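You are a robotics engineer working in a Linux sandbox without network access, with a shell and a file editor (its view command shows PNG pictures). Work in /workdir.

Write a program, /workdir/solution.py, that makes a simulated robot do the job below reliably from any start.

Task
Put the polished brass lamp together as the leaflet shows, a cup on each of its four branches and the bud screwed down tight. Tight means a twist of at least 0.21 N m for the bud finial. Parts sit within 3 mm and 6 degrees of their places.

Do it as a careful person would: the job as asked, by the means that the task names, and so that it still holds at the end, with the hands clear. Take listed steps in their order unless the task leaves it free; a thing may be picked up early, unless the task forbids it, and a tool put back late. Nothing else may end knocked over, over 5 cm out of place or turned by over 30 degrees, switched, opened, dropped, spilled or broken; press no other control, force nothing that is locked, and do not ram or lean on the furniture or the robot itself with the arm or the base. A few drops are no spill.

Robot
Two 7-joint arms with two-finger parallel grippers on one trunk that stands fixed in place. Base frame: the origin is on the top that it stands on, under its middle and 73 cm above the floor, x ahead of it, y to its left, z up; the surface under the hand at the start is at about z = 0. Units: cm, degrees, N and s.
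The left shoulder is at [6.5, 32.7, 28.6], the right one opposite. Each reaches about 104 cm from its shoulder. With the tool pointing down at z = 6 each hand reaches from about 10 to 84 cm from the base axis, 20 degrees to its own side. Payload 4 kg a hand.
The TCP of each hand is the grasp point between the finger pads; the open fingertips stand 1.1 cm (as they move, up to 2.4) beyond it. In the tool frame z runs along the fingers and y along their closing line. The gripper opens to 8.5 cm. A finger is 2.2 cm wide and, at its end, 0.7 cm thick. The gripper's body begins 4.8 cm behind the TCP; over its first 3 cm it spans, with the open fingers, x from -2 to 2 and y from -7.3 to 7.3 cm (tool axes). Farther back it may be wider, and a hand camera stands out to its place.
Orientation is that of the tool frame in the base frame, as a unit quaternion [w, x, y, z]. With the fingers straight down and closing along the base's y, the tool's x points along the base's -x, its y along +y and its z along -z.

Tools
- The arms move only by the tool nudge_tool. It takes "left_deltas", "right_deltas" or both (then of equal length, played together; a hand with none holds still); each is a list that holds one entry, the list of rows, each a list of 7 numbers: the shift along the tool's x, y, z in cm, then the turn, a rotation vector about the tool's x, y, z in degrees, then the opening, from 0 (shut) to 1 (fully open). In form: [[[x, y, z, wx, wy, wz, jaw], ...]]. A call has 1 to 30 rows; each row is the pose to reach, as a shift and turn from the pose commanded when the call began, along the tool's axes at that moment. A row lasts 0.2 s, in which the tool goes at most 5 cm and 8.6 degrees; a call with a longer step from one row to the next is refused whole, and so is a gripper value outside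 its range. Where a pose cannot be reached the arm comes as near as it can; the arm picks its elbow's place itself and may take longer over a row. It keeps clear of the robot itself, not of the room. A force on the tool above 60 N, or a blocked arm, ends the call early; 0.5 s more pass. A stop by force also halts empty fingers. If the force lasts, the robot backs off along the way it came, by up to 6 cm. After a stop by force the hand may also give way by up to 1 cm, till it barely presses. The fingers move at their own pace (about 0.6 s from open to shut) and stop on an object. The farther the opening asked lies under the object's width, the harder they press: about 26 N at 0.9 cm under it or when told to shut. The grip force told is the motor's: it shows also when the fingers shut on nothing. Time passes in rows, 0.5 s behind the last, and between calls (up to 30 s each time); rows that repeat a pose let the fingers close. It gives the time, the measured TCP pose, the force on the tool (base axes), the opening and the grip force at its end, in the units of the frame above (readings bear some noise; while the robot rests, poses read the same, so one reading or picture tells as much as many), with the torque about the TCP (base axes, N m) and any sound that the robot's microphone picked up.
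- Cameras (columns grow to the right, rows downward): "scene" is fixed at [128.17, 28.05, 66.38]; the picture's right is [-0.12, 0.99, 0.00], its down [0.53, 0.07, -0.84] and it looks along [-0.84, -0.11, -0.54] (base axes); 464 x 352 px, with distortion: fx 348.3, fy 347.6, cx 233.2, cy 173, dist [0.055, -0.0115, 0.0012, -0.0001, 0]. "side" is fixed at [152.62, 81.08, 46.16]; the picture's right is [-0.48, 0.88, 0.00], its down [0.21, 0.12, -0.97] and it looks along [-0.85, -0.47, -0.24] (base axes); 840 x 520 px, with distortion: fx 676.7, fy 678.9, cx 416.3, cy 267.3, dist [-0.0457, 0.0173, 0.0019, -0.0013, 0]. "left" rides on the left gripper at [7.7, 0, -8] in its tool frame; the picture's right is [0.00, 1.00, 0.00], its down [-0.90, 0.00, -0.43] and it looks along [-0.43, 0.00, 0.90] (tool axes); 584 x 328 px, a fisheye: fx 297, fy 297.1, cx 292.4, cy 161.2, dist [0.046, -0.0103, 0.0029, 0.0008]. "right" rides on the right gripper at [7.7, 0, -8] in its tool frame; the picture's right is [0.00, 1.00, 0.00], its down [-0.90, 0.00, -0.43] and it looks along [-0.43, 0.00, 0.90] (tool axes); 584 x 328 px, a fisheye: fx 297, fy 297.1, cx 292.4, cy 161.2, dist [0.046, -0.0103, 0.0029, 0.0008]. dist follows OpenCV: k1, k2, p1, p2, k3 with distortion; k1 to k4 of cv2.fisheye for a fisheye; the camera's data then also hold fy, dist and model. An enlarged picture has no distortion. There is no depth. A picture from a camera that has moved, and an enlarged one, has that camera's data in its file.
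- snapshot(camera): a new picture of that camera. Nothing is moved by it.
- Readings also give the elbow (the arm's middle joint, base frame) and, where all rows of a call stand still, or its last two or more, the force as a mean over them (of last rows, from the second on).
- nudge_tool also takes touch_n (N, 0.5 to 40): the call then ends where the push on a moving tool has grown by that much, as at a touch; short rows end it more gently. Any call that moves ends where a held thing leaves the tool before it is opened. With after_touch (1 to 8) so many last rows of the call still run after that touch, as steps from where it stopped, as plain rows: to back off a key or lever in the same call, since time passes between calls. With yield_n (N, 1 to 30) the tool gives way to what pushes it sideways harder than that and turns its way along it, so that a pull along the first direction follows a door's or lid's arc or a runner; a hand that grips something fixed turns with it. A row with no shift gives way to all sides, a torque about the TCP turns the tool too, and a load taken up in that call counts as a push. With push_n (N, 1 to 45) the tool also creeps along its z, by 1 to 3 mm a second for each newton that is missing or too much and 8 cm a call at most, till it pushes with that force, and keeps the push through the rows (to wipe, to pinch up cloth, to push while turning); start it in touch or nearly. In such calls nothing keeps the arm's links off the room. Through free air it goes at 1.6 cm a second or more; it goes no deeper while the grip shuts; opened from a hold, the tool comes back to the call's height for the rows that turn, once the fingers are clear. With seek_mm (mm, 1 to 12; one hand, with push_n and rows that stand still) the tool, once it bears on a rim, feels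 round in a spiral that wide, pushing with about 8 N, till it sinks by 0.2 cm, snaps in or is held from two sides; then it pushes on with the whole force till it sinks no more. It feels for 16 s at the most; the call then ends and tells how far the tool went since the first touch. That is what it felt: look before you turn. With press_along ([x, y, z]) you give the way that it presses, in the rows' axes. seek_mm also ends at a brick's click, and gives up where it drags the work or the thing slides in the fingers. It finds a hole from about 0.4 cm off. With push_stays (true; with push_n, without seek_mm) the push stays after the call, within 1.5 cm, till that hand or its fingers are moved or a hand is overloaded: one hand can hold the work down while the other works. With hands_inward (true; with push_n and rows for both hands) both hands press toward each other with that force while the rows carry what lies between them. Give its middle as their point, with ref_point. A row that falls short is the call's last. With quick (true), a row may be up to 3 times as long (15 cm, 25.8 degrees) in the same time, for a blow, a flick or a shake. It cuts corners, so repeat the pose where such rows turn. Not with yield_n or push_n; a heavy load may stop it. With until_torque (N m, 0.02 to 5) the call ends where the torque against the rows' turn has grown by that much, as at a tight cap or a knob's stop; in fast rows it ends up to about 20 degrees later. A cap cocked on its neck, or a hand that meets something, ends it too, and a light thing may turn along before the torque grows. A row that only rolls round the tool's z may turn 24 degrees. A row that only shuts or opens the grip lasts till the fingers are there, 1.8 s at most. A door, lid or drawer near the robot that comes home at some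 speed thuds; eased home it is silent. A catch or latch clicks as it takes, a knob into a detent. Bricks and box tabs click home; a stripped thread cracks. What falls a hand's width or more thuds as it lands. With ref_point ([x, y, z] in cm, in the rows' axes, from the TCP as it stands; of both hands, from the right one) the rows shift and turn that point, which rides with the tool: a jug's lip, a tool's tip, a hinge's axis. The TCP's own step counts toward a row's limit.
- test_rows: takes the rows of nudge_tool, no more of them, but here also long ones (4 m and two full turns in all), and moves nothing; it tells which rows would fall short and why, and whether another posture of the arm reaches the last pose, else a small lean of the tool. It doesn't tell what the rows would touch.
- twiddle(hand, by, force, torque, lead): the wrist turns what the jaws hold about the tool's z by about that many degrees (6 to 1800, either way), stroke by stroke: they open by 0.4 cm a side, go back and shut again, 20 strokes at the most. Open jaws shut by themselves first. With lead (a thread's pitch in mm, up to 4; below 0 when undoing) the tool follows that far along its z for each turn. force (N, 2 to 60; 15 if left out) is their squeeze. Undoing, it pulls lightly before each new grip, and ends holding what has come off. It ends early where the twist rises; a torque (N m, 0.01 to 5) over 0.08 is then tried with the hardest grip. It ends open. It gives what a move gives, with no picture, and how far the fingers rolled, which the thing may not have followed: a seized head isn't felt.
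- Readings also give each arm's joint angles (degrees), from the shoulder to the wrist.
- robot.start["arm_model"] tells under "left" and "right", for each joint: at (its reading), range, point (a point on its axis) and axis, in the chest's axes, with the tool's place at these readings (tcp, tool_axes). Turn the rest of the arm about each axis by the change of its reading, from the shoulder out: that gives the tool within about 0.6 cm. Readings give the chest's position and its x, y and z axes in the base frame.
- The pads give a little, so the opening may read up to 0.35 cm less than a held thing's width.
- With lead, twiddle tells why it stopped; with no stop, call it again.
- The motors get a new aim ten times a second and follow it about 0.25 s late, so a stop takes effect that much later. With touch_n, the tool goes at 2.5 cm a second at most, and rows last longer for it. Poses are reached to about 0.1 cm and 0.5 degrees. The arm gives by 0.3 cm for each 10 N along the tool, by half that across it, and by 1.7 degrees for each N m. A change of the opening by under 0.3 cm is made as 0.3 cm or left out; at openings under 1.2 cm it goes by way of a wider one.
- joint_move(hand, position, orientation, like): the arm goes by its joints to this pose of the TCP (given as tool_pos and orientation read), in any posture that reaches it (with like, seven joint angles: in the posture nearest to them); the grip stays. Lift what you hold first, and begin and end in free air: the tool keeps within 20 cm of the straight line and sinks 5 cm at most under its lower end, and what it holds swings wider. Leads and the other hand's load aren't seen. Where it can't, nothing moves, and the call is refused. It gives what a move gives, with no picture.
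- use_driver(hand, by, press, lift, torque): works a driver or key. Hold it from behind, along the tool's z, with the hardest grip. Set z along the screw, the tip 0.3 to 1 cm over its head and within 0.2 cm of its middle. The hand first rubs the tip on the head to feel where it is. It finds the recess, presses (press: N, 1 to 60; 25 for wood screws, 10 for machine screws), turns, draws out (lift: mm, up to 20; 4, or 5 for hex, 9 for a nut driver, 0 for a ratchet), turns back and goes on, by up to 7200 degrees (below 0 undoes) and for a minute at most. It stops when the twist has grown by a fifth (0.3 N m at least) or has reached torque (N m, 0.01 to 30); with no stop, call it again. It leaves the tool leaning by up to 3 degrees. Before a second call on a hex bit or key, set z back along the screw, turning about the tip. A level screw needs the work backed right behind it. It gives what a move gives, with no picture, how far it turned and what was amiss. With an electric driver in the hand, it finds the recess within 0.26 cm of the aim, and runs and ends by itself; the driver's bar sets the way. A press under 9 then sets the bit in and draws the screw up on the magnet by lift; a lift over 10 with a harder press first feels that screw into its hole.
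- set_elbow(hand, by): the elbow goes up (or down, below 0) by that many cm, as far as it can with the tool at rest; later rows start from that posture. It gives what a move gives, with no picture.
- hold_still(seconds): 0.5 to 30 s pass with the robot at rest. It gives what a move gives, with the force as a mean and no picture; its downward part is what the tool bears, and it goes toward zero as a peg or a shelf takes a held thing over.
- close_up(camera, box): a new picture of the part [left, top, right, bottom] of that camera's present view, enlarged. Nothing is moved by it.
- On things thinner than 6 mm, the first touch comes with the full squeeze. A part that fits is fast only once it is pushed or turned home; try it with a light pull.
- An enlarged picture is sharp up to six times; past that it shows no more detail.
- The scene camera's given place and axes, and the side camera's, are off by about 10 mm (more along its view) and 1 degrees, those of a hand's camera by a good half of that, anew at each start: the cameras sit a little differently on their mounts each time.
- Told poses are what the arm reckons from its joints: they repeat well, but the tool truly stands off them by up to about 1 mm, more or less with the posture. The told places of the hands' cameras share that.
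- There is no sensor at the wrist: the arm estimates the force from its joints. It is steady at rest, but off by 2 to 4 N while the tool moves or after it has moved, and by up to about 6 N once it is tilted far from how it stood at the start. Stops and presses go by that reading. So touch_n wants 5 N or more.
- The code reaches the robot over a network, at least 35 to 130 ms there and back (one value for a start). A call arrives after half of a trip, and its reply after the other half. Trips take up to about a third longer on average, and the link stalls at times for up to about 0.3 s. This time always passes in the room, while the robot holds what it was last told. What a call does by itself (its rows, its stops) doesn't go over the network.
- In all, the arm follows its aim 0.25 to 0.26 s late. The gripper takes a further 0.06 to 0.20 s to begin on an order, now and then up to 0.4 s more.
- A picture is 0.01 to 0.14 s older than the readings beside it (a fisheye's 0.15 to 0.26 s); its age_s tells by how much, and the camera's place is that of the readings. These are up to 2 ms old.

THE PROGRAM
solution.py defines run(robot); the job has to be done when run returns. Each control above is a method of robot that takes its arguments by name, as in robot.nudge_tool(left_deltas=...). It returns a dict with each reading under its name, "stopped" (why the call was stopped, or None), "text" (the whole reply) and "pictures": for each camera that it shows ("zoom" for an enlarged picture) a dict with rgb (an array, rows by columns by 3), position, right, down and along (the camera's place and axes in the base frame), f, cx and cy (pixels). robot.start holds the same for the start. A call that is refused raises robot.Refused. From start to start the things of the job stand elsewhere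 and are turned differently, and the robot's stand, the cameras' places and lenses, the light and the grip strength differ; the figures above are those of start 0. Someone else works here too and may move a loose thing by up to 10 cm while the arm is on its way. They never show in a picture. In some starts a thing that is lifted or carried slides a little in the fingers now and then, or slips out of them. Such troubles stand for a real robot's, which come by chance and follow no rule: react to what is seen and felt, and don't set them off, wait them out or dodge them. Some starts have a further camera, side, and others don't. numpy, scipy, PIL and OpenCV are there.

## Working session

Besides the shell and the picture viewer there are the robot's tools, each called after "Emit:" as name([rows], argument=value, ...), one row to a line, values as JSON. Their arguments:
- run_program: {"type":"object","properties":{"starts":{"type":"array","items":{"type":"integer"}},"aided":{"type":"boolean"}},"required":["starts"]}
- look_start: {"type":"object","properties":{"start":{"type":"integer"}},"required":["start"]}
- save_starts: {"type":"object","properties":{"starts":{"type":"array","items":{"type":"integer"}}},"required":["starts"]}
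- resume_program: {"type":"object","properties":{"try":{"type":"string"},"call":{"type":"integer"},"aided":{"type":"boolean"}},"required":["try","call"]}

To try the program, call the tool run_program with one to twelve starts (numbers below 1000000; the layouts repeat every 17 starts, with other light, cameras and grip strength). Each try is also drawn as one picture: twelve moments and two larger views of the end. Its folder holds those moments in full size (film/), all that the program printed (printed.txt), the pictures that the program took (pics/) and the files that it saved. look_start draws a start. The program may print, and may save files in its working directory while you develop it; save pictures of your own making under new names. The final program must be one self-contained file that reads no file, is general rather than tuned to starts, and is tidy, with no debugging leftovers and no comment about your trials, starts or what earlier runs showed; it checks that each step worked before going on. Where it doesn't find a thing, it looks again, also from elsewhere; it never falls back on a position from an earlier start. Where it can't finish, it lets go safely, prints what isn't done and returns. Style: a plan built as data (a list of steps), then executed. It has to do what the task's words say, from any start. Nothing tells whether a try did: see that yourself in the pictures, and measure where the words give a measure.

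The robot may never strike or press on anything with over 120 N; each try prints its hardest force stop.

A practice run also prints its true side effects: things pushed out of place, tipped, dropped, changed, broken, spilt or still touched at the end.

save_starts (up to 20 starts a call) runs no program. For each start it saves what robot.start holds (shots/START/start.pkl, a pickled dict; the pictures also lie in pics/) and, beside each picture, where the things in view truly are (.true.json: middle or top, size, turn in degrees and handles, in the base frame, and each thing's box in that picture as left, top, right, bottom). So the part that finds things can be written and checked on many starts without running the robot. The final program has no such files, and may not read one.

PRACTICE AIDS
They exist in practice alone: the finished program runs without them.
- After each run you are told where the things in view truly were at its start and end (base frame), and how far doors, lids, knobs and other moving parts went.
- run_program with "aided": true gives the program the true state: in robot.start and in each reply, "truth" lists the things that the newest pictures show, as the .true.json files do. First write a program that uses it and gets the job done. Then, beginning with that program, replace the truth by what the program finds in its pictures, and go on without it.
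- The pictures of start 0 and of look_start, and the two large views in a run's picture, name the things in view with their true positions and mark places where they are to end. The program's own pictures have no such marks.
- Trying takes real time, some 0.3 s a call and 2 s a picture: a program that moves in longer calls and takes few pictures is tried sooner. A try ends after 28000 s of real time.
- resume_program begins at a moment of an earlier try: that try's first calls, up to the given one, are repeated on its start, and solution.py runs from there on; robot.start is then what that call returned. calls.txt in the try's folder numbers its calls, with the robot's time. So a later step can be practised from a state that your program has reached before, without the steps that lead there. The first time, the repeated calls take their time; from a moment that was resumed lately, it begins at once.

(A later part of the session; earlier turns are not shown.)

```bash
cd /workdir; cat src/d_vision.py src/e_room.py
```

```text
# --------------------------------------------------------------------------------------------------- seeing

def ramp(x, zero, one):
    return np.clip((x - zero) / (one - zero), 0, 1)


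def tints(rgb):
    """Brightness, and the logarithms of green over red and of blue over green."""
    logs = np.log(cv2.GaussianBlur(rgb.astype(np.float32), (0, 0), 0.8) + 6)
    return np.exp(logs[..., 0]) - 6, logs[..., 1] - logs[..., 0], logs[..., 2] - logs[..., 1]


def brassy(rgb):
    """How much each pixel looks like brass: poor in blue, or a glint, or mirroring the red board."""
    red, green, blue = tints(rgb)
    glint = ramp(red, 238, 250) * ramp(green, -0.1, -0.05)
    mirror = ramp(green, -0.65, -0.85) * ramp(blue, -0.2, -0.35)
    return np.maximum(ramp(blue, -0.48, -0.66), np.maximum(glint, mirror))


def stitched(pictures, f=540, size=(1020, 780)):
    """One wide picture out of enlarged ones that were taken from the same place."""
    rgb, centre = np.zeros((*size[::-1], 3), np.uint8), np.array(size) / 2
    for p in pictures:
        scale = f / p["f"]
        warp = np.c_[np.eye(2) * scale, centre - 0.5 - (np.array([p["cx"], p["cy"]]) - 0.5) * scale]
        cv2.warpAffine(p["rgb"], warp, size, rgb, cv2.INTER_CUBIC, cv2.BORDER_TRANSPARENT)
    return dict(pictures[0], rgb=rgb, f=f, cx=centre[0], cy=centre[1])


def told_camera(picture):
    axes = np.column_stack([picture[k] for k in ("right", "down", "along")])
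    return frame(Rotation.from_matrix(axes).as_matrix(), picture["position"])


class View:
    """An undistorted picture of a hand's camera, whose pose is the told one times the correction of its mount."""

    def __init__(self, picture, hand):
        self.told, self.hand, self.width = told_camera(picture), hand, round(hand.width, 1)
        self.rgb, self.f = picture["rgb"], picture["f"]
        self.centre = np.array([picture["cx"], picture["cy"]]) - 0.5
        self.size = np.array(self.rgb.shape[1::-1])
        self.develop()

    def develop(self):
        """Take out the camera's cast, leaving over-exposed spots white, and make the layers for seeking edges."""
        levels = np.arange(256.0)[:, None, None]
        curves = np.minimum(levels * np.maximum(self.hand.gains, ramp(levels, 155, 255)), 255)
        self.rgb = cv2.LUT(self.rgb, np.uint8(curves.round()))
        logs = np.log(self.rgb.astype(np.float32) + 16)
        layers = [(logs.mean(2) - 2.7) * 88, (logs[..., 1] - logs[..., 0] + 2) * 88,
                  (logs[..., 2] - logs[..., 1] + 2.3) * 88, brassy(self.rgb) * 255]
        self.levels = [cv2.GaussianBlur(np.clip(np.dstack(layers), 0, 255).astype(np.uint8), (0, 0), 0.8)]
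        for _ in range(3):
            self.levels.append(cv2.pyrDown(self.levels[-1]))

    @property
    def pose(self):
        return self.told @ self.hand.mount

    @property
    def tool(self):
        return self.told @ inverse(self.hand.camera)

    @property
    def fingers(self):
        """The fingers' shape, and their pose in the camera's frame."""
        return fingers(self.width), inverse(self.hand.camera @ self.hand.mount)

    def project(self, points):
        """Pixels of points that are given in the camera's frame."""
        return points[..., :2] / np.maximum(points[..., 2:], 1e-3) * self.f + self.centre

    def pixels(self, points):
        return self.project(apply(inverse(self.pose), points))

    def holds(self, pixels, border=0):
        return np.all((pixels >= border) & (pixels <= self.size - 1 - border), axis=-1)

    def sample(self, pixels, level=0):
        return cv2.remap(self.levels[level], (pixels / 2 ** level).astype(np.float32), None, cv2.INTER_LINEAR,
                         borderMode=cv2.BORDER_REPLICATE).astype(np.float32)


class Probe:
    """Short lines across a shape's expected edges in one view, and the picture's edges along them."""

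    def __init__(self, view, shape, relative, reach, screens=()):
        eye = inverse(relative)[:3, 3]
        points, tangents, out, rim = shape.edges(eye)
        at = view.project(apply(relative, points))
        keep = view.holds(at, 4)
        for other, pose in screens:
            there = inverse(pose) @ relative
            keep[keep] = ~other.hides(apply(there, points[keep] + 0.1 * out[keep]), apply(there, eye), 0.05)
        keep &= abs(np.sum(tangents * unit(eye - points), axis=1)) < 0.95
        self.view, self.points, self.count = view, points[keep], int(keep.sum())
        if not self.count:
            return
        at, rim = at[keep], rim[keep, None]
        along = unit(view.project(apply(relative, self.points + 0.02 * tangents[keep])) - at)
        self.across = along[:, ::-1] * (1, -1)
        outward = view.project(apply(relative, self.points + 0.02 * out[keep])) - at
        self.across *= np.where(np.sum(outward * self.across, axis=1) < 0, -1, 1)[:, None]
        self.at, self.pixel = at, np.median(apply(relative, self.points)[:, 2]) / view.f
        level = int(np.clip(np.log2(max(reach / 12, 0.022) / self.pixel + 1e-9) + 0.3, 0, 3))
        self.grain = self.pixel * 2 ** level
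        half = int(reach / self.grain) + 4
        steps = np.arange(-half, half + 1.0)
        lines = at[:, None] + steps[:, None] * self.across[:, None] * 2 ** level
        left, middle, right = (view.sample(lines + s * along[:, None] * 2 ** level, level) for s in (-1.5, 0, 1.5))
        colour = (left + middle + right) / 3
        slope = np.linalg.norm(colour[:, 2:, :3] - colour[:, :-2, :3], axis=2)
        askew = np.linalg.norm(left[:, 1:-1, :3] - right[:, 1:-1, :3], axis=2)
        before, here, after = slope[:, 1:-3], slope[:, 2:-2], slope[:, 3:-1]
        peak = (here > before) & (here >= after)
        bend = np.where(peak, before - 2 * here + after, -1)
        self.offsets = (steps[3:-3] + 0.5 * peak * (before - after) / bend) * self.grain
        strength = np.maximum(here - askew[:, 2:-2], 0) ** 2
        inside, outside = colour[:, 1:-5, 3] / 255, colour[:, 5:-1, 3] / 255
        fitting = np.where(rim, np.clip(0.6 + 0.6 * (inside - outside), 0.05, 1), 0.7)
        self.weights = peak * strength / (strength + 8 ** 2) * fitting

    def moved(self, relative):
        """How far each edge point goes along its line when the shape takes this pose."""
        return np.sum((self.view.project(apply(relative, self.points)) - self.at) * self.across, axis=1) * self.pixel

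    def match(self, moved, spread):
        """For each line the likely place of its edge, and how well the picture bears it out."""
        likely = self.weights * np.exp(-0.5 * ((self.offsets - moved[:, None]) / max(spread, 0.8 * self.grain)) ** 2)
        sharp = likely ** 2
        return np.sum(sharp * self.offsets, axis=1) / (sharp.sum(1) + 1e-12), likely.max(1)


def adjust(sights, leeway, reaches):
    """Fit unknowns x, about 0 within the leeway, so that the edges of shapes meet those in pictures.

    sights(x) lists (view, shape, its pose in the camera's frame, things that may hide it). Gives x and the
    mean support of the edges, from 0 to 1.
    """
    leeway = np.asarray(leeway, float)
    x, support = np.zeros(len(leeway)), 0.0
    for reach in reaches:
        probes = [Probe(view, shape, relative, reach, screens) for view, shape, relative, screens in sights(x)]
        used = [k for k, probe in enumerate(probes) if probe.count]
        if sum(probe.count for probe in probes) < 12:
            return x, 0.0
        varied = [sights(x + 1e-3 * e) for e in np.eye(len(x))]
        slopes = [np.column_stack([probes[k].moved(v[k][2]) / 1e-3 for v in varied]) for k in used]
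        step = np.zeros(len(x))
        for spread in reach * np.array([0.6, 0.45, 0.33, 0.25, 0.2, 0.2]):
            normal, pull, supports = np.diag(leeway ** -2), -x * leeway ** -2, []
            for k, slope in zip(used, slopes):
                place, trust = probes[k].match(slope @ step, spread)
                weight = trust / (trust + 0.25) / (3 * max(spread, probes[k].grain)) ** 2
                normal, pull = normal + (slope.T * weight) @ slope, pull + slope.T @ (weight * place)
                supports.append(trust)
            step = np.linalg.solve(normal, pull)
        x, support = x + step, np.concatenate(supports).mean()
    return x, support


COARSE, NEAR, FINE = (0.6, 0.45, 0.3, 0.2, 0.12), (0.3, 0.2, 0.12), (0.15, 0.1)
LOOSE, ASKEW = (1, 1, 1, 20, 20, 20), (0.2, 0.2, 0.2, 0.4, 0.4, 0.4)     # the leeway of a part; of a view
SEEN, PLAIN = 0.25, 0.35      # the support from which a thing counts as being where it was fitted; beyond doubt


def fit(views, shape, pose, leeway=LOOSE, reaches=COARSE, screens=(), axes=np.eye(3)):
    """The pose near this one at which the shape suits the views best, and the support for it.

    The leeway is that of shifts along the axes and of turns about them, through the shape's middle.
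    """
    pivot = frame(axes, apply(pose, shape.middle))
    rest, backs = inverse(pivot) @ pose, [inverse(view.pose) for view in views]
    hiding = [[view.fingers, *((thing.shape, back @ thing.pose) for thing in screens)]
              for view, back in zip(views, backs)]

    def sights(x):
        place = pivot @ twist(x) @ rest
        return [(view, shape, back @ place, hide) for view, back, hide in zip(views, backs, hiding)]

    x, support = adjust(sights, leeway, reaches)
    return pivot @ twist(x) @ rest, support


def best(fits):
    """Of pairs of a pose and its support, the one that is borne out best."""
    return max(fits, key=lambda entry: entry[1])


def by_sockets(views, pose, screens):
    """The hub's pose turned so that its sockets meet those that the views show."""
    turned, support = best(fit(views, MOUTHS, pose @ turn(yaw * Z), (0.05, 0.05, 0.05, 0.1, 0.1, 4), NEAR, screens,
                               pose[:3, :3]) for yaw in range(-45, 45, 9))
    return turned if support > SEEN else pose


# ----------------------------------------------------------------------------------------------------- room

LOW, HIGH = 8, 29       # floors for the hands: above the loose parts, and above all that is on the table
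GRAZE, BERTH = 0.12, 0.25      # how near the fingers may come to the table or a board, and to other things


def dull(kind, *sizes, **options):
    return kind(*sizes, **{"step": 1.0, "brass": False, **options})


POST = Shape(
    "post",
    dull(Lathe, [(0, 0), (5, 0), (5, 5), (3.7, 5), (3.7, 10), (0, 10)]),
    dull(block, (-11.9, -3.5, 9.7), (7.3, 3.5, 12)),
    dull(Lathe, [(0, 0), (1.6, 0), (1.6, 90), (0, 90)], shift((-0.5, 0, 11)) @ turn(-14 * Y), step=2))
ARM_BASE = Shape(
    "arm base",
    dull(Lathe, [(0, 0), (4.8, 0), (4.8, 16), (6.8, 22), (6.8, 34), (0, 36)]),
    dull(block, (-7.5, -2.8, 0), (0, 2.8, 13)))
PARTS_BOARD = Shape("parts board", dull(block, (-13, -14, 0), (13, 14, 0.8)))
BRANCH_BOARD = Shape("branch board", dull(block, (-8.5, -13, 0), (8.5, 13, 0.8)),
                     dull(block, (-5.6, -11.5, 0.8), (-1.9, 11.5, 2.6), step=0.6))
LEAFLET = Shape("leaflet", dull(Prism, [(0, 0), (19.3, 0), (15.25, 26.4)], 42))


@dataclass(eq=False)
class Thing:
    """A shape in the room, the berth that the robot gives it, and the parts that have been put on it."""
    shape: Shape
    pose: np.ndarray
    berth: float = BERTH
    riders: list = field(default_factory=list)
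    sure: bool = True       # seen well enough to plan a grip on it

    def move(self, pose):
        for rider in self.riders:
            rider.move(pose @ inverse(self.pose) @ rider.pose)
        self.pose = pose

    @property
    def middle(self):
        return apply(self.pose, self.shape.middle)

    def distance(self, points):
        return self.shape.distance(apply(inverse(self.pose), points))

    @property
    def bounds(self):
        corners = apply(self.pose, self.shape.corners)
        return corners.min(0), corners.max(0)


def merged(base, others):
    """A thing with others on it, as one shape that has its frame and its middle."""
    shape = Shape(base.shape.name, *(piece.moved(inverse(base.pose) @ thing.pose)
                                     for thing in (base, *others) for piece in thing.shape.pieces))
    shape.middle = base.shape.middle
    return shape


@dataclass
class Balls:
    """An obstacle made of spheres, as rows of x, y, z and radius."""
    rows: np.ndarray
    berth: float

    def distance(self, points):
        return np.concatenate([np.min(cdist(batch, self.rows[:, :3]) - self.rows[:, 3], axis=1)
                               for batch in np.array_split(points, len(points) // 1000 + 1)])

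    @property
    def bounds(self):
        return (self.rows[:, :3] - self.rows[:, 3:]).min(0), (self.rows[:, :3] + self.rows[:, 3:]).max(0)


class Scene:
    """What is known to stand on the table. Until it has been looked over, the hands stay above a high floor."""

    def __init__(self):
        self.stand = [Thing(POST, np.eye(4), 0.5), *(Thing(ARM_BASE, shift((6, y, 0)), 0.5) for y in (33, -33))]
        self.fixtures, self.lamp, self.loose = [], [], []
        self.floor, self.table = HIGH, None

    def ground(self, points):
        """The height of the table, or of the board, at each point."""
        level = np.atleast_2d(points) * (1, 1, 0) + 0.4 * Z
        return 0.8 * np.any([0 * level[:, 0], *(thing.distance(level) < 0 for thing in self.fixtures
                                               if thing.shape is not LEAFLET)], axis=0)

    def rested(self, shape, pose):
        """The pose set straight, if the part all but stands upright, and down on what is under it."""
        if shape is not BRANCH and angle(pose[:3, 2], Z) < 6:
            pose = tipped(pose, Z, shape.middle)
        skin = apply(pose, shape.skin)
        gap = np.percentile(skin[:, 2] - self.ground(skin), 0.2)
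        return shift(-gap * Z) @ pose if abs(gap) < 0.4 else pose

    def column(self):
        """The foot and what is on its rod, as one thing."""
        foot = self.lamp[0]
        return Thing(merged(foot, foot.riders), foot.pose)

    def things(self, *without):
        return [thing for thing in self.stand + self.fixtures + self.lamp + self.loose if thing not in without]


def placed(poses, spheres):
    """Spheres that ride on each of many poses."""
    centres = spheres[:, :3] @ np.swapaxes(poses[..., :3, :3], -1, -2) + poses[..., None, :3, 3]
    return np.concatenate([centres, np.broadcast_to(spheres[:, 3:], (*centres.shape[:-1], 1))], axis=-1)


def gaps(spheres, obstacles, floor, enough=2.0):
    """For the floor and for each obstacle's berth, what is left of its distance to each set of spheres."""
    flat, count = spheres.reshape(-1, 4), spheres.shape[-2]
    table = np.full((1 + len(obstacles), len(flat) // count), float(enough))
    table[0] = np.minimum((flat[:, 2] - flat[:, 3]).reshape(-1, count).min(1) - floor, enough)
    reach = flat[:, 3] + enough
    lows, highs = (flat[:, :3].T - reach).copy(), (flat[:, :3].T + reach).copy()
    for row, obstacle in zip(table[1:], obstacles):
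        low, high = obstacle.bounds + obstacle.berth * np.array([[-1], [1]])
        near = np.flatnonzero((lows[0] < high[0]) & (highs[0] > low[0]) & (lows[1] < high[1]) & (highs[1] > low[1])
                              & (lows[2] < high[2]) & (highs[2] > low[2]))
        if len(near):
            np.minimum.at(row, near // count, obstacle.distance(flat[near, :3]) - flat[near, 3] - obstacle.berth)
    return table.reshape(len(table), *spheres.shape[:-2])


def clearance(spheres, obstacles, floor=-np.inf):
    return gaps(spheres, obstacles, floor).min(0)


def chain(start, end, radius, count):
    return np.c_[np.linspace(start, end, count), np.full(count, radius)]


@lru_cache(maxsize=128)
def hand_spheres(width):
    """The fingers, the gripper, its camera and the wrist, in the tool's frame."""
    y, tip = width / 2, fingertip(width)
    rim = [(0, 0), (0.7, 0), (0, 0.7), (1.15, 0.65), *product((0, 1.3), (1.4, 2.1, 2.9, 3.7))]
    knuckle = (4.5 + 0.141 * width, -5.3 - 0.36 * width)
    finger = [[(x, y + out, tip - back, 0) for x in (-1.1, -0.37, 0.37, 1.1) for out, back in rim]]
    for x in (-0.5, 0.5):
        finger += [chain((x, y + 1.5, tip - 4.8), (x, *knuckle), 1.4, 3), [(x, 1.2 + y / 2, -6.3, 1.4)]]
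    finger = np.concatenate(finger)
    return np.concatenate([
        finger, finger * (1, -1, 1, 1),
        *(chain((x, -2.4, -5.9), (x, 2.4, -5.9), 1.1, 5) for x in (-1, 0, 1)),
        chain((0, 0, -10.6), (0, 0, -15), 3.9, 3), chain((0, 0, -18), (0, 0, -26), 4.7, 4), [(0, 0, -31, 5.8)],
        chain((-3.8, 0, -9), (-3.8, 0, -10.5), 1.9, 2), chain((4.5, 0, -11.5), (7.6, 0, -9.2), 2.2, 3),
        chain((5.3, -3, -14), (5.3, 3, -14), 2.3, 3)])


@lru_cache(maxsize=16)
def part_spheres(shape):
    """A thinned-out skin, for checking where a carried part passes."""
    _, first = np.unique(np.round(shape.skin / 0.7), axis=0, return_index=True)
    return np.c_[shape.skin[first], np.zeros(len(first))]
```

```bash
cd /workdir; cat src/h_find.py src/i_survey.py
```

```text
# -------------------------------------------------------------------------------------------------- finding

FLAT = (2, 2, 0.02, 0.1, 0.1, 8)     # the leeway of a thing that stands on the table
WIDE = (2.5, 1.6, 1, 0.6, 0.35)
WOOD = (158, 113, 82)                # the table's colour in a picture that is neither dark nor tinted


def chart(view, layer, height, low, size, cell):
    """A layer of a view as it would lie on a level plane; columns run along x and rows along y."""
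    plane = np.array([(cell, 0, low[0]), (0, cell, low[1]), (0, 0, height), (0, 0, 1)])
    lens = np.array([(view.f, 0, view.centre[0]), (0, view.f, view.centre[1]), (0, 0, 1)])
    return cv2.warpPerspective(layer, lens @ (inverse(view.pose) @ plane)[:3], tuple(map(int, size)),
                               flags=cv2.WARP_INVERSE_MAP | cv2.INTER_LINEAR)


def white_balance(views):
    """Gains of red, green and blue that give the table in front of the post the colour of its wood."""
    colours = np.concatenate([chart(view, view.rgb, 0, (0, -35), (45, 70), 1) for view in views]).reshape(-1, 3) + 1.0
    colours = colours[colours[:, 1] > 0.5 * np.percentile(colours[:, 1], 80)]
    hues = np.diff(np.log(colours), axis=1)
    rarity = abs(hues - np.median(hues, axis=0)).max(1)
    gains = WOOD / np.median(colours[rarity <= np.median(rarity)], axis=0)
    return gains / min(gains[1], 1)


class Overhead:
    """The table from above: how often the views show wood, red, white or brass at each spot."""
    CELL = 0.5

    def __init__(self, views):
        size, self.votes = (WORKSPACE[1] - WORKSPACE[0])[:2] / self.CELL, 0
        for view in views:
            red, green, blue = tints(view.rgb)
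            white = (abs(green) < 0.12) & (abs(blue) < 0.15) & (red > 150)
            layers = [(abs(green + 0.33) < 0.14) & (abs(blue + 0.3) < 0.14) & (red > 45),
                      (blue - green > 0.45) & (red > 50), white, (blue < -0.55) & (red > 45)]
            self.votes += chart(view, np.dstack(layers).astype(np.float32), 0.8, WORKSPACE[0], size, self.CELL)

    def places(self, shape, worth, yaws, depth=np.inf):
        """Likely poses, the best first, of a footprint whose colours have this worth, and the opposite around it."""
        values = np.float32(self.votes @ worth / (self.votes @ np.abs(worth) + 0.5))
        steps = np.arange(-60, 61) * self.CELL
        grid, found = np.dstack([*np.meshgrid(steps, steps), np.full((121, 121), 0.15)]), []
        for yaw in yaws:
            points = apply(turn(-yaw * Z), grid)
            distance = shape.distance(points)
            inside, around = ((low < distance) & (distance <= high) & (points[..., 0] < depth)
                              for low, high in ((-np.inf, 0.05), (0.5, 3)))
            scores = cv2.filter2D(values, -1, np.float32(inside / inside.sum() - around / around.sum()),
                                  borderType=cv2.BORDER_CONSTANT)
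            _, score, _, cell = cv2.minMaxLoc(scores)
            found.append((score, shift(WORKSPACE[0] + np.r_[cell, 0] * self.CELL) @ turn(yaw * Z)))
        found.sort(key=lambda entry: -entry[0])
        poses = []
        for score, pose in found:
            if score > max(0.6, 0.88 * found[0][0]) and not any(close(pose, other, 6, 6) for other in poses):
                poses.append(pose)
        return poses[:8]

    def table(self):
        """The outline of the table, as far as it was seen."""
        wood = cv2.morphologyEx(np.uint8(self.votes[..., 0] > 0.5), cv2.MORPH_OPEN, np.ones((9, 9), np.uint8))
        largest = max(cv2.findContours(wood, cv2.RETR_EXTERNAL, cv2.CHAIN_APPROX_SIMPLE)[0], key=cv2.contourArea)
        return Outline(cv2.convexHull(largest)[:, 0] * self.CELL + WORKSPACE[0, :2])

    def clear(self, thing):
        """Count what a thing covers as bare table."""
        y, x = np.indices(self.votes.shape[:2]) * self.CELL
        self.votes[thing.distance(WORKSPACE[0] + np.dstack([x, y, 0 * x + 0.15])) < 1] = (1, 0, 0, 0)


def seeing(views, thing):
    return [view for view in views if view.holds(view.pixels(thing.middle), -thing.shape.radius * 5)]


def find_fixtures(views, screens, least=0.8 * SEEN):
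    """The foot, the leaflet and the boards, as far as they have this support, and the table's outline."""
    plan, found = Overhead(views), []
    for shape, worth, yaws, depth in ((FOOT, (-1, -1, 0, 1), [0], np.inf),
                                      (LEAFLET, (-1, -1, 1, 0), range(0, 360, 4), 6),
                                      (PARTS_BOARD, (-1, 1, 0, 0), range(0, 180, 4), np.inf),
                                      (BRANCH_BOARD, (-1, 1, 0, 0), range(0, 360, 4), np.inf)):
        fits = [fit(seeing(views, Thing(shape, pose)), shape, pose, FLAT, WIDE, screens + found)
                for pose in plan.places(shape, np.array(worth), yaws, depth)]
        log('      fixture', shape.name, np.sort([support for _, support in fits])[::-1].round(2))  #DEV
        if fits and best(fits)[1] > least:
            found.append(Thing(shape, best(fits)[0]))
            plan.clear(found[-1])
    return found, plan.table()


@lru_cache
def resting(shape, steeper=0):
    """The ways in which a part may rest, the steady ones first, as lists of poses that differ in their yaw alone."""
    if shape is BRANCH:
        ways = [turn(90 * X), turn(-90 * X), turn(11.3 * Y), turn(65 * X), turn(-65 * X), turn(180 * X)]
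    else:
        ways = [turn(tilt * Y) for tilt in (0, LYING[shape] + steeper, 180)]
    ways = [shift(-apply(way, shape.middle) * (1, 1, 0) - apply(way, shape.skin)[:, 2].min() * Z) @ way for way in ways]
    if shape is BRANCH:
        ways.append(shift((-shape.middle[0], 0, 1.8)))      # in its holder
    return [[turn(yaw * Z) @ way for yaw in range(0, 360 if shape is BRANCH or abs(way[2, 2]) < 0.99
                                                  else 90 if shape is HUB else 1, 15)] for way in ways]


class Sighting:
    """One view as it would lie just above the table: 1 where it shows brass, -1 for bare ground, else 0."""
    CELL, HEIGHT = 0.2, 1.5

    def __init__(self, view, low, size, screens):
        red, green, blue = tints(view.rgb)
        brass = brassy(view.rgb)
        values = np.float32(brass * np.where(blue < -0.2, 1, 0.5) - (1 - brass) * ((green < -0.17) & (red > 25)))
        shape, relative = view.fingers
        for shape, relative in [(shape, relative), *((t.shape, inverse(view.pose) @ t.pose) for t in screens)]:
            for piece in shape.pieces[shape in (PARTS_BOARD, BRANCH_BOARD):]:
                points = apply(relative, piece.skin)
                if np.any(points[:, 2] > 3):
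                    hull = cv2.convexHull(np.int32(view.project(points[points[:, 2] > 3])))
                    cv2.fillConvexPoly(values, hull, 0)
                    cv2.polylines(values, [hull], True, 0, 7)
        self.view, self.eye, self.low = view, view.pose[:3, 3], low
        self.values = chart(view, values, self.HEIGHT, low, size, self.CELL)

    def cells(self, points):
        flat = points + (points - self.eye) * (points[..., 2:] - self.HEIGHT) / (self.eye[2] - points[..., 2:])
        return np.rint((flat[..., :2] - self.low) / self.CELL).astype(int)

    def stencil(self, shape, pose):
        """The cells that a part covers, and the corner at which this patch begins."""
        cells = self.cells(apply(pose, shape.skin))
        corner = cells.min(0) - 2
        patch = np.zeros((cells.max(0) - corner + 3)[::-1], np.uint8)
        patch[cells[:, 1] - corner[1], cells[:, 0] - corner[0]] = 1
        return cv2.morphologyEx(patch, cv2.MORPH_CLOSE, np.ones((2, 2), np.uint8)), corner

    def window(self, corner, size):
        return cv2.warpAffine(self.values, np.c_[np.eye(2), -corner], tuple(map(int, size)), flags=cv2.INTER_NEAREST)

    def gains(self, shape, pose, span):
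        """The brass less the bare ground that a part would cover, in square cm, for shifts of so many cells."""
        patch, corner = self.stencil(shape, pose)
        window = self.window(corner - span, np.add(patch.shape[::-1], 2 * span))
        return cv2.matchTemplate(window, np.float32(patch), cv2.TM_CCORR) * self.CELL ** 2

    def erase(self, shape, pose):
        patch, corner = self.stencil(shape, pose)
        mask = cv2.warpAffine(cv2.dilate(patch, np.ones((4, 4), np.uint8)), np.c_[np.eye(2), corner],
                              self.values.shape[::-1], flags=cv2.INTER_NEAREST)
        self.values[mask > 0] = 0


def explain(sightings, spot, shapes, screens):
    """For each kind of part that might be the brass at this spot: its score, its pose and its edges' support."""
    guesses = []
    for shape in shapes:
        span = int(shape.radius / Sighting.CELL)
        for way in resting(shape):
            tried = []
            for pose in way:
                pose = shift(spot) @ pose
                _, gain, _, cell = cv2.minMaxLoc(sum(sighting.gains(shape, pose, span) for sighting in sightings))
                tried.append((gain, shape, shift(np.r_[np.subtract(cell, span), 0] * Sighting.CELL) @ pose))
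            tried.sort(key=lambda entry: -entry[0])
            guesses += [tried[0], *[entry for entry in tried if angle(entry[2][:3, 0], tried[0][2][:3, 0]) > 50][:1]]
    guesses.sort(key=lambda entry: -entry[0])
    most, views, found = guesses[0][0], [s.view for s in sightings], {}
    for gain, shape, pose in guesses[:14]:
        if gain > max(0.6 * most, 1):
            pose, support = fit(views, shape, pose, (0.6, 0.6, 0.4, 12, 12, 12), COARSE, screens)
            pose = by_sockets(views, pose, screens) if shape is HUB else pose
            score = sum(s.gains(shape, pose, 0)[0, 0] for s in sightings) / most + 2 * support
            score -= 0.35 * (pose[2, 2] < -0.9)     # a part seldom stands on its head
            if score > found.get(shape, [0])[0]:
                found[shape] = score, pose, support
    return found


def find_parts(views, scene, wanted, screens, middle=WORKSPACE.mean(0), size=np.ptp(WORKSPACE, axis=0)):
    """Those of the wanted parts that the views show in a region, behind or beside the screens."""
    cell, found = Sighting.CELL, []
    low, size = middle[:2] - size[:2] / 2, (size[:2] / cell).astype(int)
    sightings = [Sighting(view, low, size, screens) for view in views]
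    y, x = np.indices(size[::-1]) * cell + low[::-1, None, None]
    steep = [np.hypot(x - s.eye[0], y - s.eye[1]) < 1.4 * s.eye[2] for s in sightings]
    untried = scene.table.distance(x, y) < 0
    for _ in range(2 * len(wanted) + 8):
        brass = untried * cv2.GaussianBlur(sum(near * ramp(cv2.blur(s.values, (2, 2)), 0.3, 1)
                                               for s, near in zip(sightings, steep)), (0, 0), 0.5 / cell)
        _, strength, _, (i, j) = cv2.minMaxLoc(brass)
        if strength < 0.3:
            break
        spot = np.array([x[j, i], y[j, i], 0])
        spot[2] = scene.ground(spot)[0]
        worth = [near[j, i] * abs(s.window(np.array([i, j]) - 15, (30, 30))).mean() / np.linalg.norm(s.eye - spot)
                 for s, near in zip(sightings, steep)]
        clearest = [sightings[k] for k in np.argsort(worth)[::-1][:4] if worth[k] > 0.2 * max(worth)]
        kinds = explain(clearest, spot, dict.fromkeys(wanted), screens) if clearest else {}
        kinds = {shape: entry for shape, entry in kinds.items() if entry[2] > 0.22}
        untried &= np.hypot(x - spot[0], y - spot[1]) > 1.2
        if kinds:
            found.append({shape: (score * min(strength, 1.2), pose, len(clearest) > 1 and support > 0.35)
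                          for shape, (score, pose, support) in kinds.items()})
            shape = max(kinds, key=lambda kind: kinds[kind][0])
            for sighting in sightings:
                sighting.erase(shape, kinds[shape][1])
    scores = np.array([[kinds.get(shape, [0])[0] for shape in wanted] for kinds in found]).reshape(-1, len(wanted))
    chosen = [(wanted[k], *found[n][wanted[k]]) for n, k in zip(*linear_sum_assignment(scores, maximize=True))
              if scores[n, k] > 0]
    return [Thing(shape, scene.rested(shape, pose), sure=plain and pose[2, 2] > 0.95)
            for shape, _, pose, plain in chosen]


# --------------------------------------------------------------------------------------------------- survey

# Where the left camera stands and what it looks at; the right one does the same in the mirror.
STATIONS = [((52, 28, 55), (58, 30, 0)), ((32, 32, 55), (24, 32, 0)), ((30, 14, 55), (-4, 14, 0))]
FURTHER = [((45, 0, 55), (50, -5, 0)), ((40, 55, 55), (45, 60, 0)), ((25, 58, 55), (0, 55, 0)),
           ((62, 10, 50), (30, 10, 0)), ((65, 35, 55), (80, 35, 0))]


def look_over(hand, stations):
    """Wide views from those of the stations that the hand can reach."""
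    views = []
    for station in stations:
        eye, target = np.multiply(station, (1, hand.arm.outward, 1))
        hand.other.park()
        if hand.visit([hand.looking(target, eye - target, np.linalg.norm(eye - target), X)]):
            views.append(hand.panorama())
    return views


def viewpoints(hand, target, slants, distance=31, pans=(0,), screens=()):
    """Poses of the tool, in front of the post, from which its camera has a free view of the target."""
    tools = np.array([
        hand.looking(target, bearing(azimuth, slant), distance, bearing(azimuth + roll, 90) + 0.1 * Z, pan)
        for azimuth, slant, roll, pan in product(range(0, 360, 20), slants, range(90, 271, 45), pans)])
    rays = np.linspace((tools @ hand.camera)[:, :3, 3], target, int(distance / 2) + 1, axis=1)
    rays = np.concatenate([rays, np.full((*rays.shape[:2], 1), 2)], axis=-1)
    inward = (tools[:, :3, 3] - WRIST * tools[:, :3, 2] - hand.arm.shoulder) * (1, -hand.arm.outward, 0)
    return tools[(clearance(rays[:, :-5], hand.scene.things()) > 0) & (clearance(rays[:, :-3], screens) > 0)
                 & (inward[:, 0] > 0.4 * inward[:, 1])]


def parallax(hand, tools, target, eye):
    """The angles at the target between an eye and the hand's camera at each pose of the tool."""
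    return angle((tools @ hand.camera)[..., :3, 3] - target, eye - target)


def look_around(hand, target, count, slants=(25, 45)):
    """Views of a place from sides and with rolls that differ as much as the arm allows."""
    hand.other.park()
    tools, views = viewpoints(hand, target, slants), []
    likeness = np.zeros(len(tools))
    while len(views) < count and hand.visit(tools, likeness):
        views.append(hand.look(target, 30))
        likeness += 6 * ramp(parallax(hand, tools, target, hand.eye), 45, 15)
        if count > 2:
            likeness += 4 * ramp(angle(tools[:, :3, 0], hand.pose[:3, 0]), 70, 0)
    return views


def sight_pads(hand, views):
    """Where the middles of the open fingers' pads are in the camera's frame."""
    own, tool = [view for view in views if view.hand is hand], inverse(hand.camera @ hand.mount)

    def attempt(start):
        x, support = adjust(lambda x: [(view, PADS, tool @ twist(x + start), []) for view in own], ASKEW, NEAR + FINE)
        return tool @ twist(x + start), support

    return apply(best(attempt(np.r_[0.25 * way, 0, 0, 0]) for way in (0 * Y, Y, -Y, Z, -Z))[0], PAD_MIDDLES)


def calibrate(views, foot, hands):
    """Correct the cameras' mounts and the foot's place so that they suit the views. Tells whether the views agree."""
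    axis, showing = np.array([Z, 19 * Z]), [view for view in views if view.holds(view.pixels(foot.pose[:3, 3]))]
    fits = [(view, *fit([view], FOOT, foot.pose, (1.5, 1.5, 1.5, 2, 2, 0.1), WIDE + NEAR)) for view in showing]
    seen = [(view, apply(inverse(view.pose) @ pose, axis)) for view, pose, support in fits if support > 0.33]

    def misfits(x, pads):
        """The misfits of the foot's axis in each view, of the pads and of the mounts, in units of their leeway."""
        mounts = dict(zip(hands, (twist(x[:6]), twist(x[6:12]))))
        return np.concatenate([
            *((apply(inverse(view.told @ mounts[view.hand]), axis + x[12:] @ (X, Y)) - points) / (0.1, 0.1, 0.3)
              for view, points in seen),
            *((apply(inverse(hand.camera @ mounts[hand]), PAD_MIDDLES) - points) / (0.02, 0.02, 0.05)
              for hand, points in zip(hands, pads)),
            x[:12].reshape(4, 3) / (0.6, 0.6, 0.9)])

    def solve(x, pads):
        x = least_squares(lambda x: misfits(x, pads).ravel(), x, loss="soft_l1", f_scale=2).x
        hands[0].mount, hands[1].mount, foot.pose = twist(x[:6]), twist(x[6:12]), shift(x[12:] @ (X, Y))
        return x

    x = solve(np.r_[np.zeros(12), foot.pose[:2, 3]], [])
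    x = solve(x, [sight_pads(hand, views) for hand in hands])
    agreeing = np.sum(abs(misfits(x, [])[:2 * len(seen)]).reshape(-1, 6).max(1) < 5)
    log('      calibrated', agreeing, len(seen), len(showing), x.round(2))  #DEV
    foot.sure = bool(seen) and seen[-1][0] is views[-1]
    return agreeing >= max(len(showing) - 2, 8)


def inspect(hands, target, slants=(20, 35)):
    """Two views of a place, by the empty hand that gets there most easily."""
    def awkwardness(hand):
        costs = hand.postures(viewpoints(hand, target, slants), [*hand.scene.things(), hand.other.parked()])[1]
        return np.minimum(np.sort(costs)[:30], 9).mean() - (abs(hand.posture - hand.home).max() > 12)

    hand = min((hand for hand in hands if not hand.held), key=awkwardness)
    hand.prepare(OPEN)
    return look_around(hand, target, 2, slants)


def review(hands, point):
    """Look closely at the loose parts around a point and find them anew. Tells whether they were all there."""
    scene, target, held = hands[0].scene, point * (1, 1, 0) + 2 * Z, [hand.held for hand in hands]
    near = [part for part in scene.loose if np.linalg.norm(part.middle - target) < 11 and part not in held]
    views = inspect(hands, target)
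    if len(views) < 2:
        return False
    found = find_parts(views, scene, [part.shape for part in near], scene.things(*near), target, np.full(2, 32))
    if len(found) < len(near):
        return False
    for k, part in enumerate(found):
        if np.linalg.norm(part.middle - target) < 9:
            part.sure = True
        else:       # at the rim of the views, what was seen well before is better
            found[k] = next((old for old in near if old.sure and old.shape is part.shape
                             and np.linalg.norm(old.middle - part.middle) < 1), part)
    scene.loose = [part for part in scene.loose if part not in near] + found
    return True


def follow_crown(views, scene):
    """Correct how the hub with its branches is turned. Tells whether they were seen."""
    hub = next(thing for thing in scene.lamp if thing.shape is HUB)
    crown, screens = merged(hub, hub.riders), scene.things(hub, *hub.riders, *scene.fixtures)
    pose, support = best(fit(views, crown, hub.pose @ turn(yaw * Z), (0.1, 0.1, 0.05, 0.3, 0.3, 6), COARSE, screens)
                         for yaw in range(-40, 48, 8))
    log('      crown', untwist(inverse(hub.pose) @ pose).round(2), 'support %.2f' % support, 'v', views[-1].n)  #DEV
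    if support > SEEN:
        hub.move(pose if hub.riders else by_sockets(views, pose, screens))
    return support > SEEN


def find_lamp(hands):
    """Find the lamp anew, from above its height."""
    scene, foot = hands[0].scene, hands[0].scene.lamp[0]
    for hand in hands:
        hand.rise(36)
    scene.floor, foot.sure, column, views = HIGH, False, scene.column().shape, []
    for stations in (STATIONS[1:] + FURTHER[:1], FURTHER[1:]):
        views += [view for hand in hands if not hand.held for view in look_over(hand, stations)]
        starts = [foot.pose, *(Overhead(views).places(FOOT, np.array([-1, -1, 0, 1]), [0]) if views else [])]
        pose, support = best(fit(seeing(views, Thing(FOOT, start)), column, start, FLAT, WIDE + NEAR[1:], scene.stand)
                             for start in starts)
        log('      lamp support %.2f' % support, _pp(pose))  #DEV
        if support > 0.8 * SEEN:
            foot.move(pose)
            scene.floor, foot.sure = LOW, True
            for hub in foot.riders[1:2]:
                foot.sure = follow_crown(inspect(hands, hub.middle, (35, 50)), scene)
            return
    raise Trouble("the lamp was not found again")


def first_look(hand):
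    """Wide views from the stations, by which the camera's colours are also set right."""
    hand.mount, hand.gains = np.eye(4), np.ones(3)
    views = look_over(hand, STATIONS)
    if not views:
        raise Trouble(f"the {hand.side} camera has no view of the table")
    hand.gains = white_balance(views)
    for view in views:
        view.develop()
    return views


def get_bearings(hands):
    """Find the table, the foot, the leaflet and the boards, and how the cameras sit. Gives the views."""
    scene = hands[0].scene

    def lay_out(least):
        found, scene.table = find_fixtures(views, scene.stand, least)
        if len(found) == 4:
            scene.lamp, scene.fixtures = found[:1], found[1:]
        return len(found) == 4

    for hand in hands:
        hand.rise(36)
    scene.floor = HIGH
    views = [view for hand in hands for view in first_look(hand)]
    if not lay_out(0.4 * SEEN):
        views += [view for hand in hands for view in look_over(hand, FURTHER)]
        if not lay_out(0.4 * SEEN):
            raise Trouble("the foot, the leaflet and the boards were not all found")
    foot, scene.floor = scene.lamp[0], FOOT.height
    for thing in (foot, *scene.fixtures):
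        thing.berth = 2
    close_views = [view for hand in hands[::-1] for view in look_around(hand, apply(foot.pose, 11 * Z), 4)]
    if not any(calibrate(views + close_views, foot, hands) for _ in range(2)) or not lay_out(0.8 * SEEN):
        raise Trouble("the views do not agree")
    scene.lamp, foot.berth = [foot], BERTH
    for thing, berth in zip(scene.fixtures, (BERTH, GRAZE, GRAZE)):
        thing.pose, _ = fit(seeing(views, thing), thing.shape, thing.pose, FLAT, NEAR[:2], scene.things(thing))
        thing.berth = berth
    return views + close_views


def find_loose(hands, wanted, views=()):
    """Find the parts that are still wanted. If some are missing, look from further places and doubt the rest."""
    scene, views, held = hands[0].scene, list(views), [hand.held for hand in hands if hand.held]

    def search():
        scene.loose = held + find_parts(views, scene, wanted, scene.things(*scene.loose))
        return len(scene.loose) == len(held) + len(wanted)

    for stations in ([] if views else STATIONS, FURTHER):
        views += [view for hand in hands if not hand.held for view in look_over(hand, stations)]
        if search():
            return
    for thing, again in product(scene.fixtures, find_fixtures(views, scene.stand)[0]):
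        if again.shape is thing.shape and np.linalg.norm(again.middle - thing.middle) > 1:
            thing.pose = again.pose
    find_lamp(hands)
    search()
```

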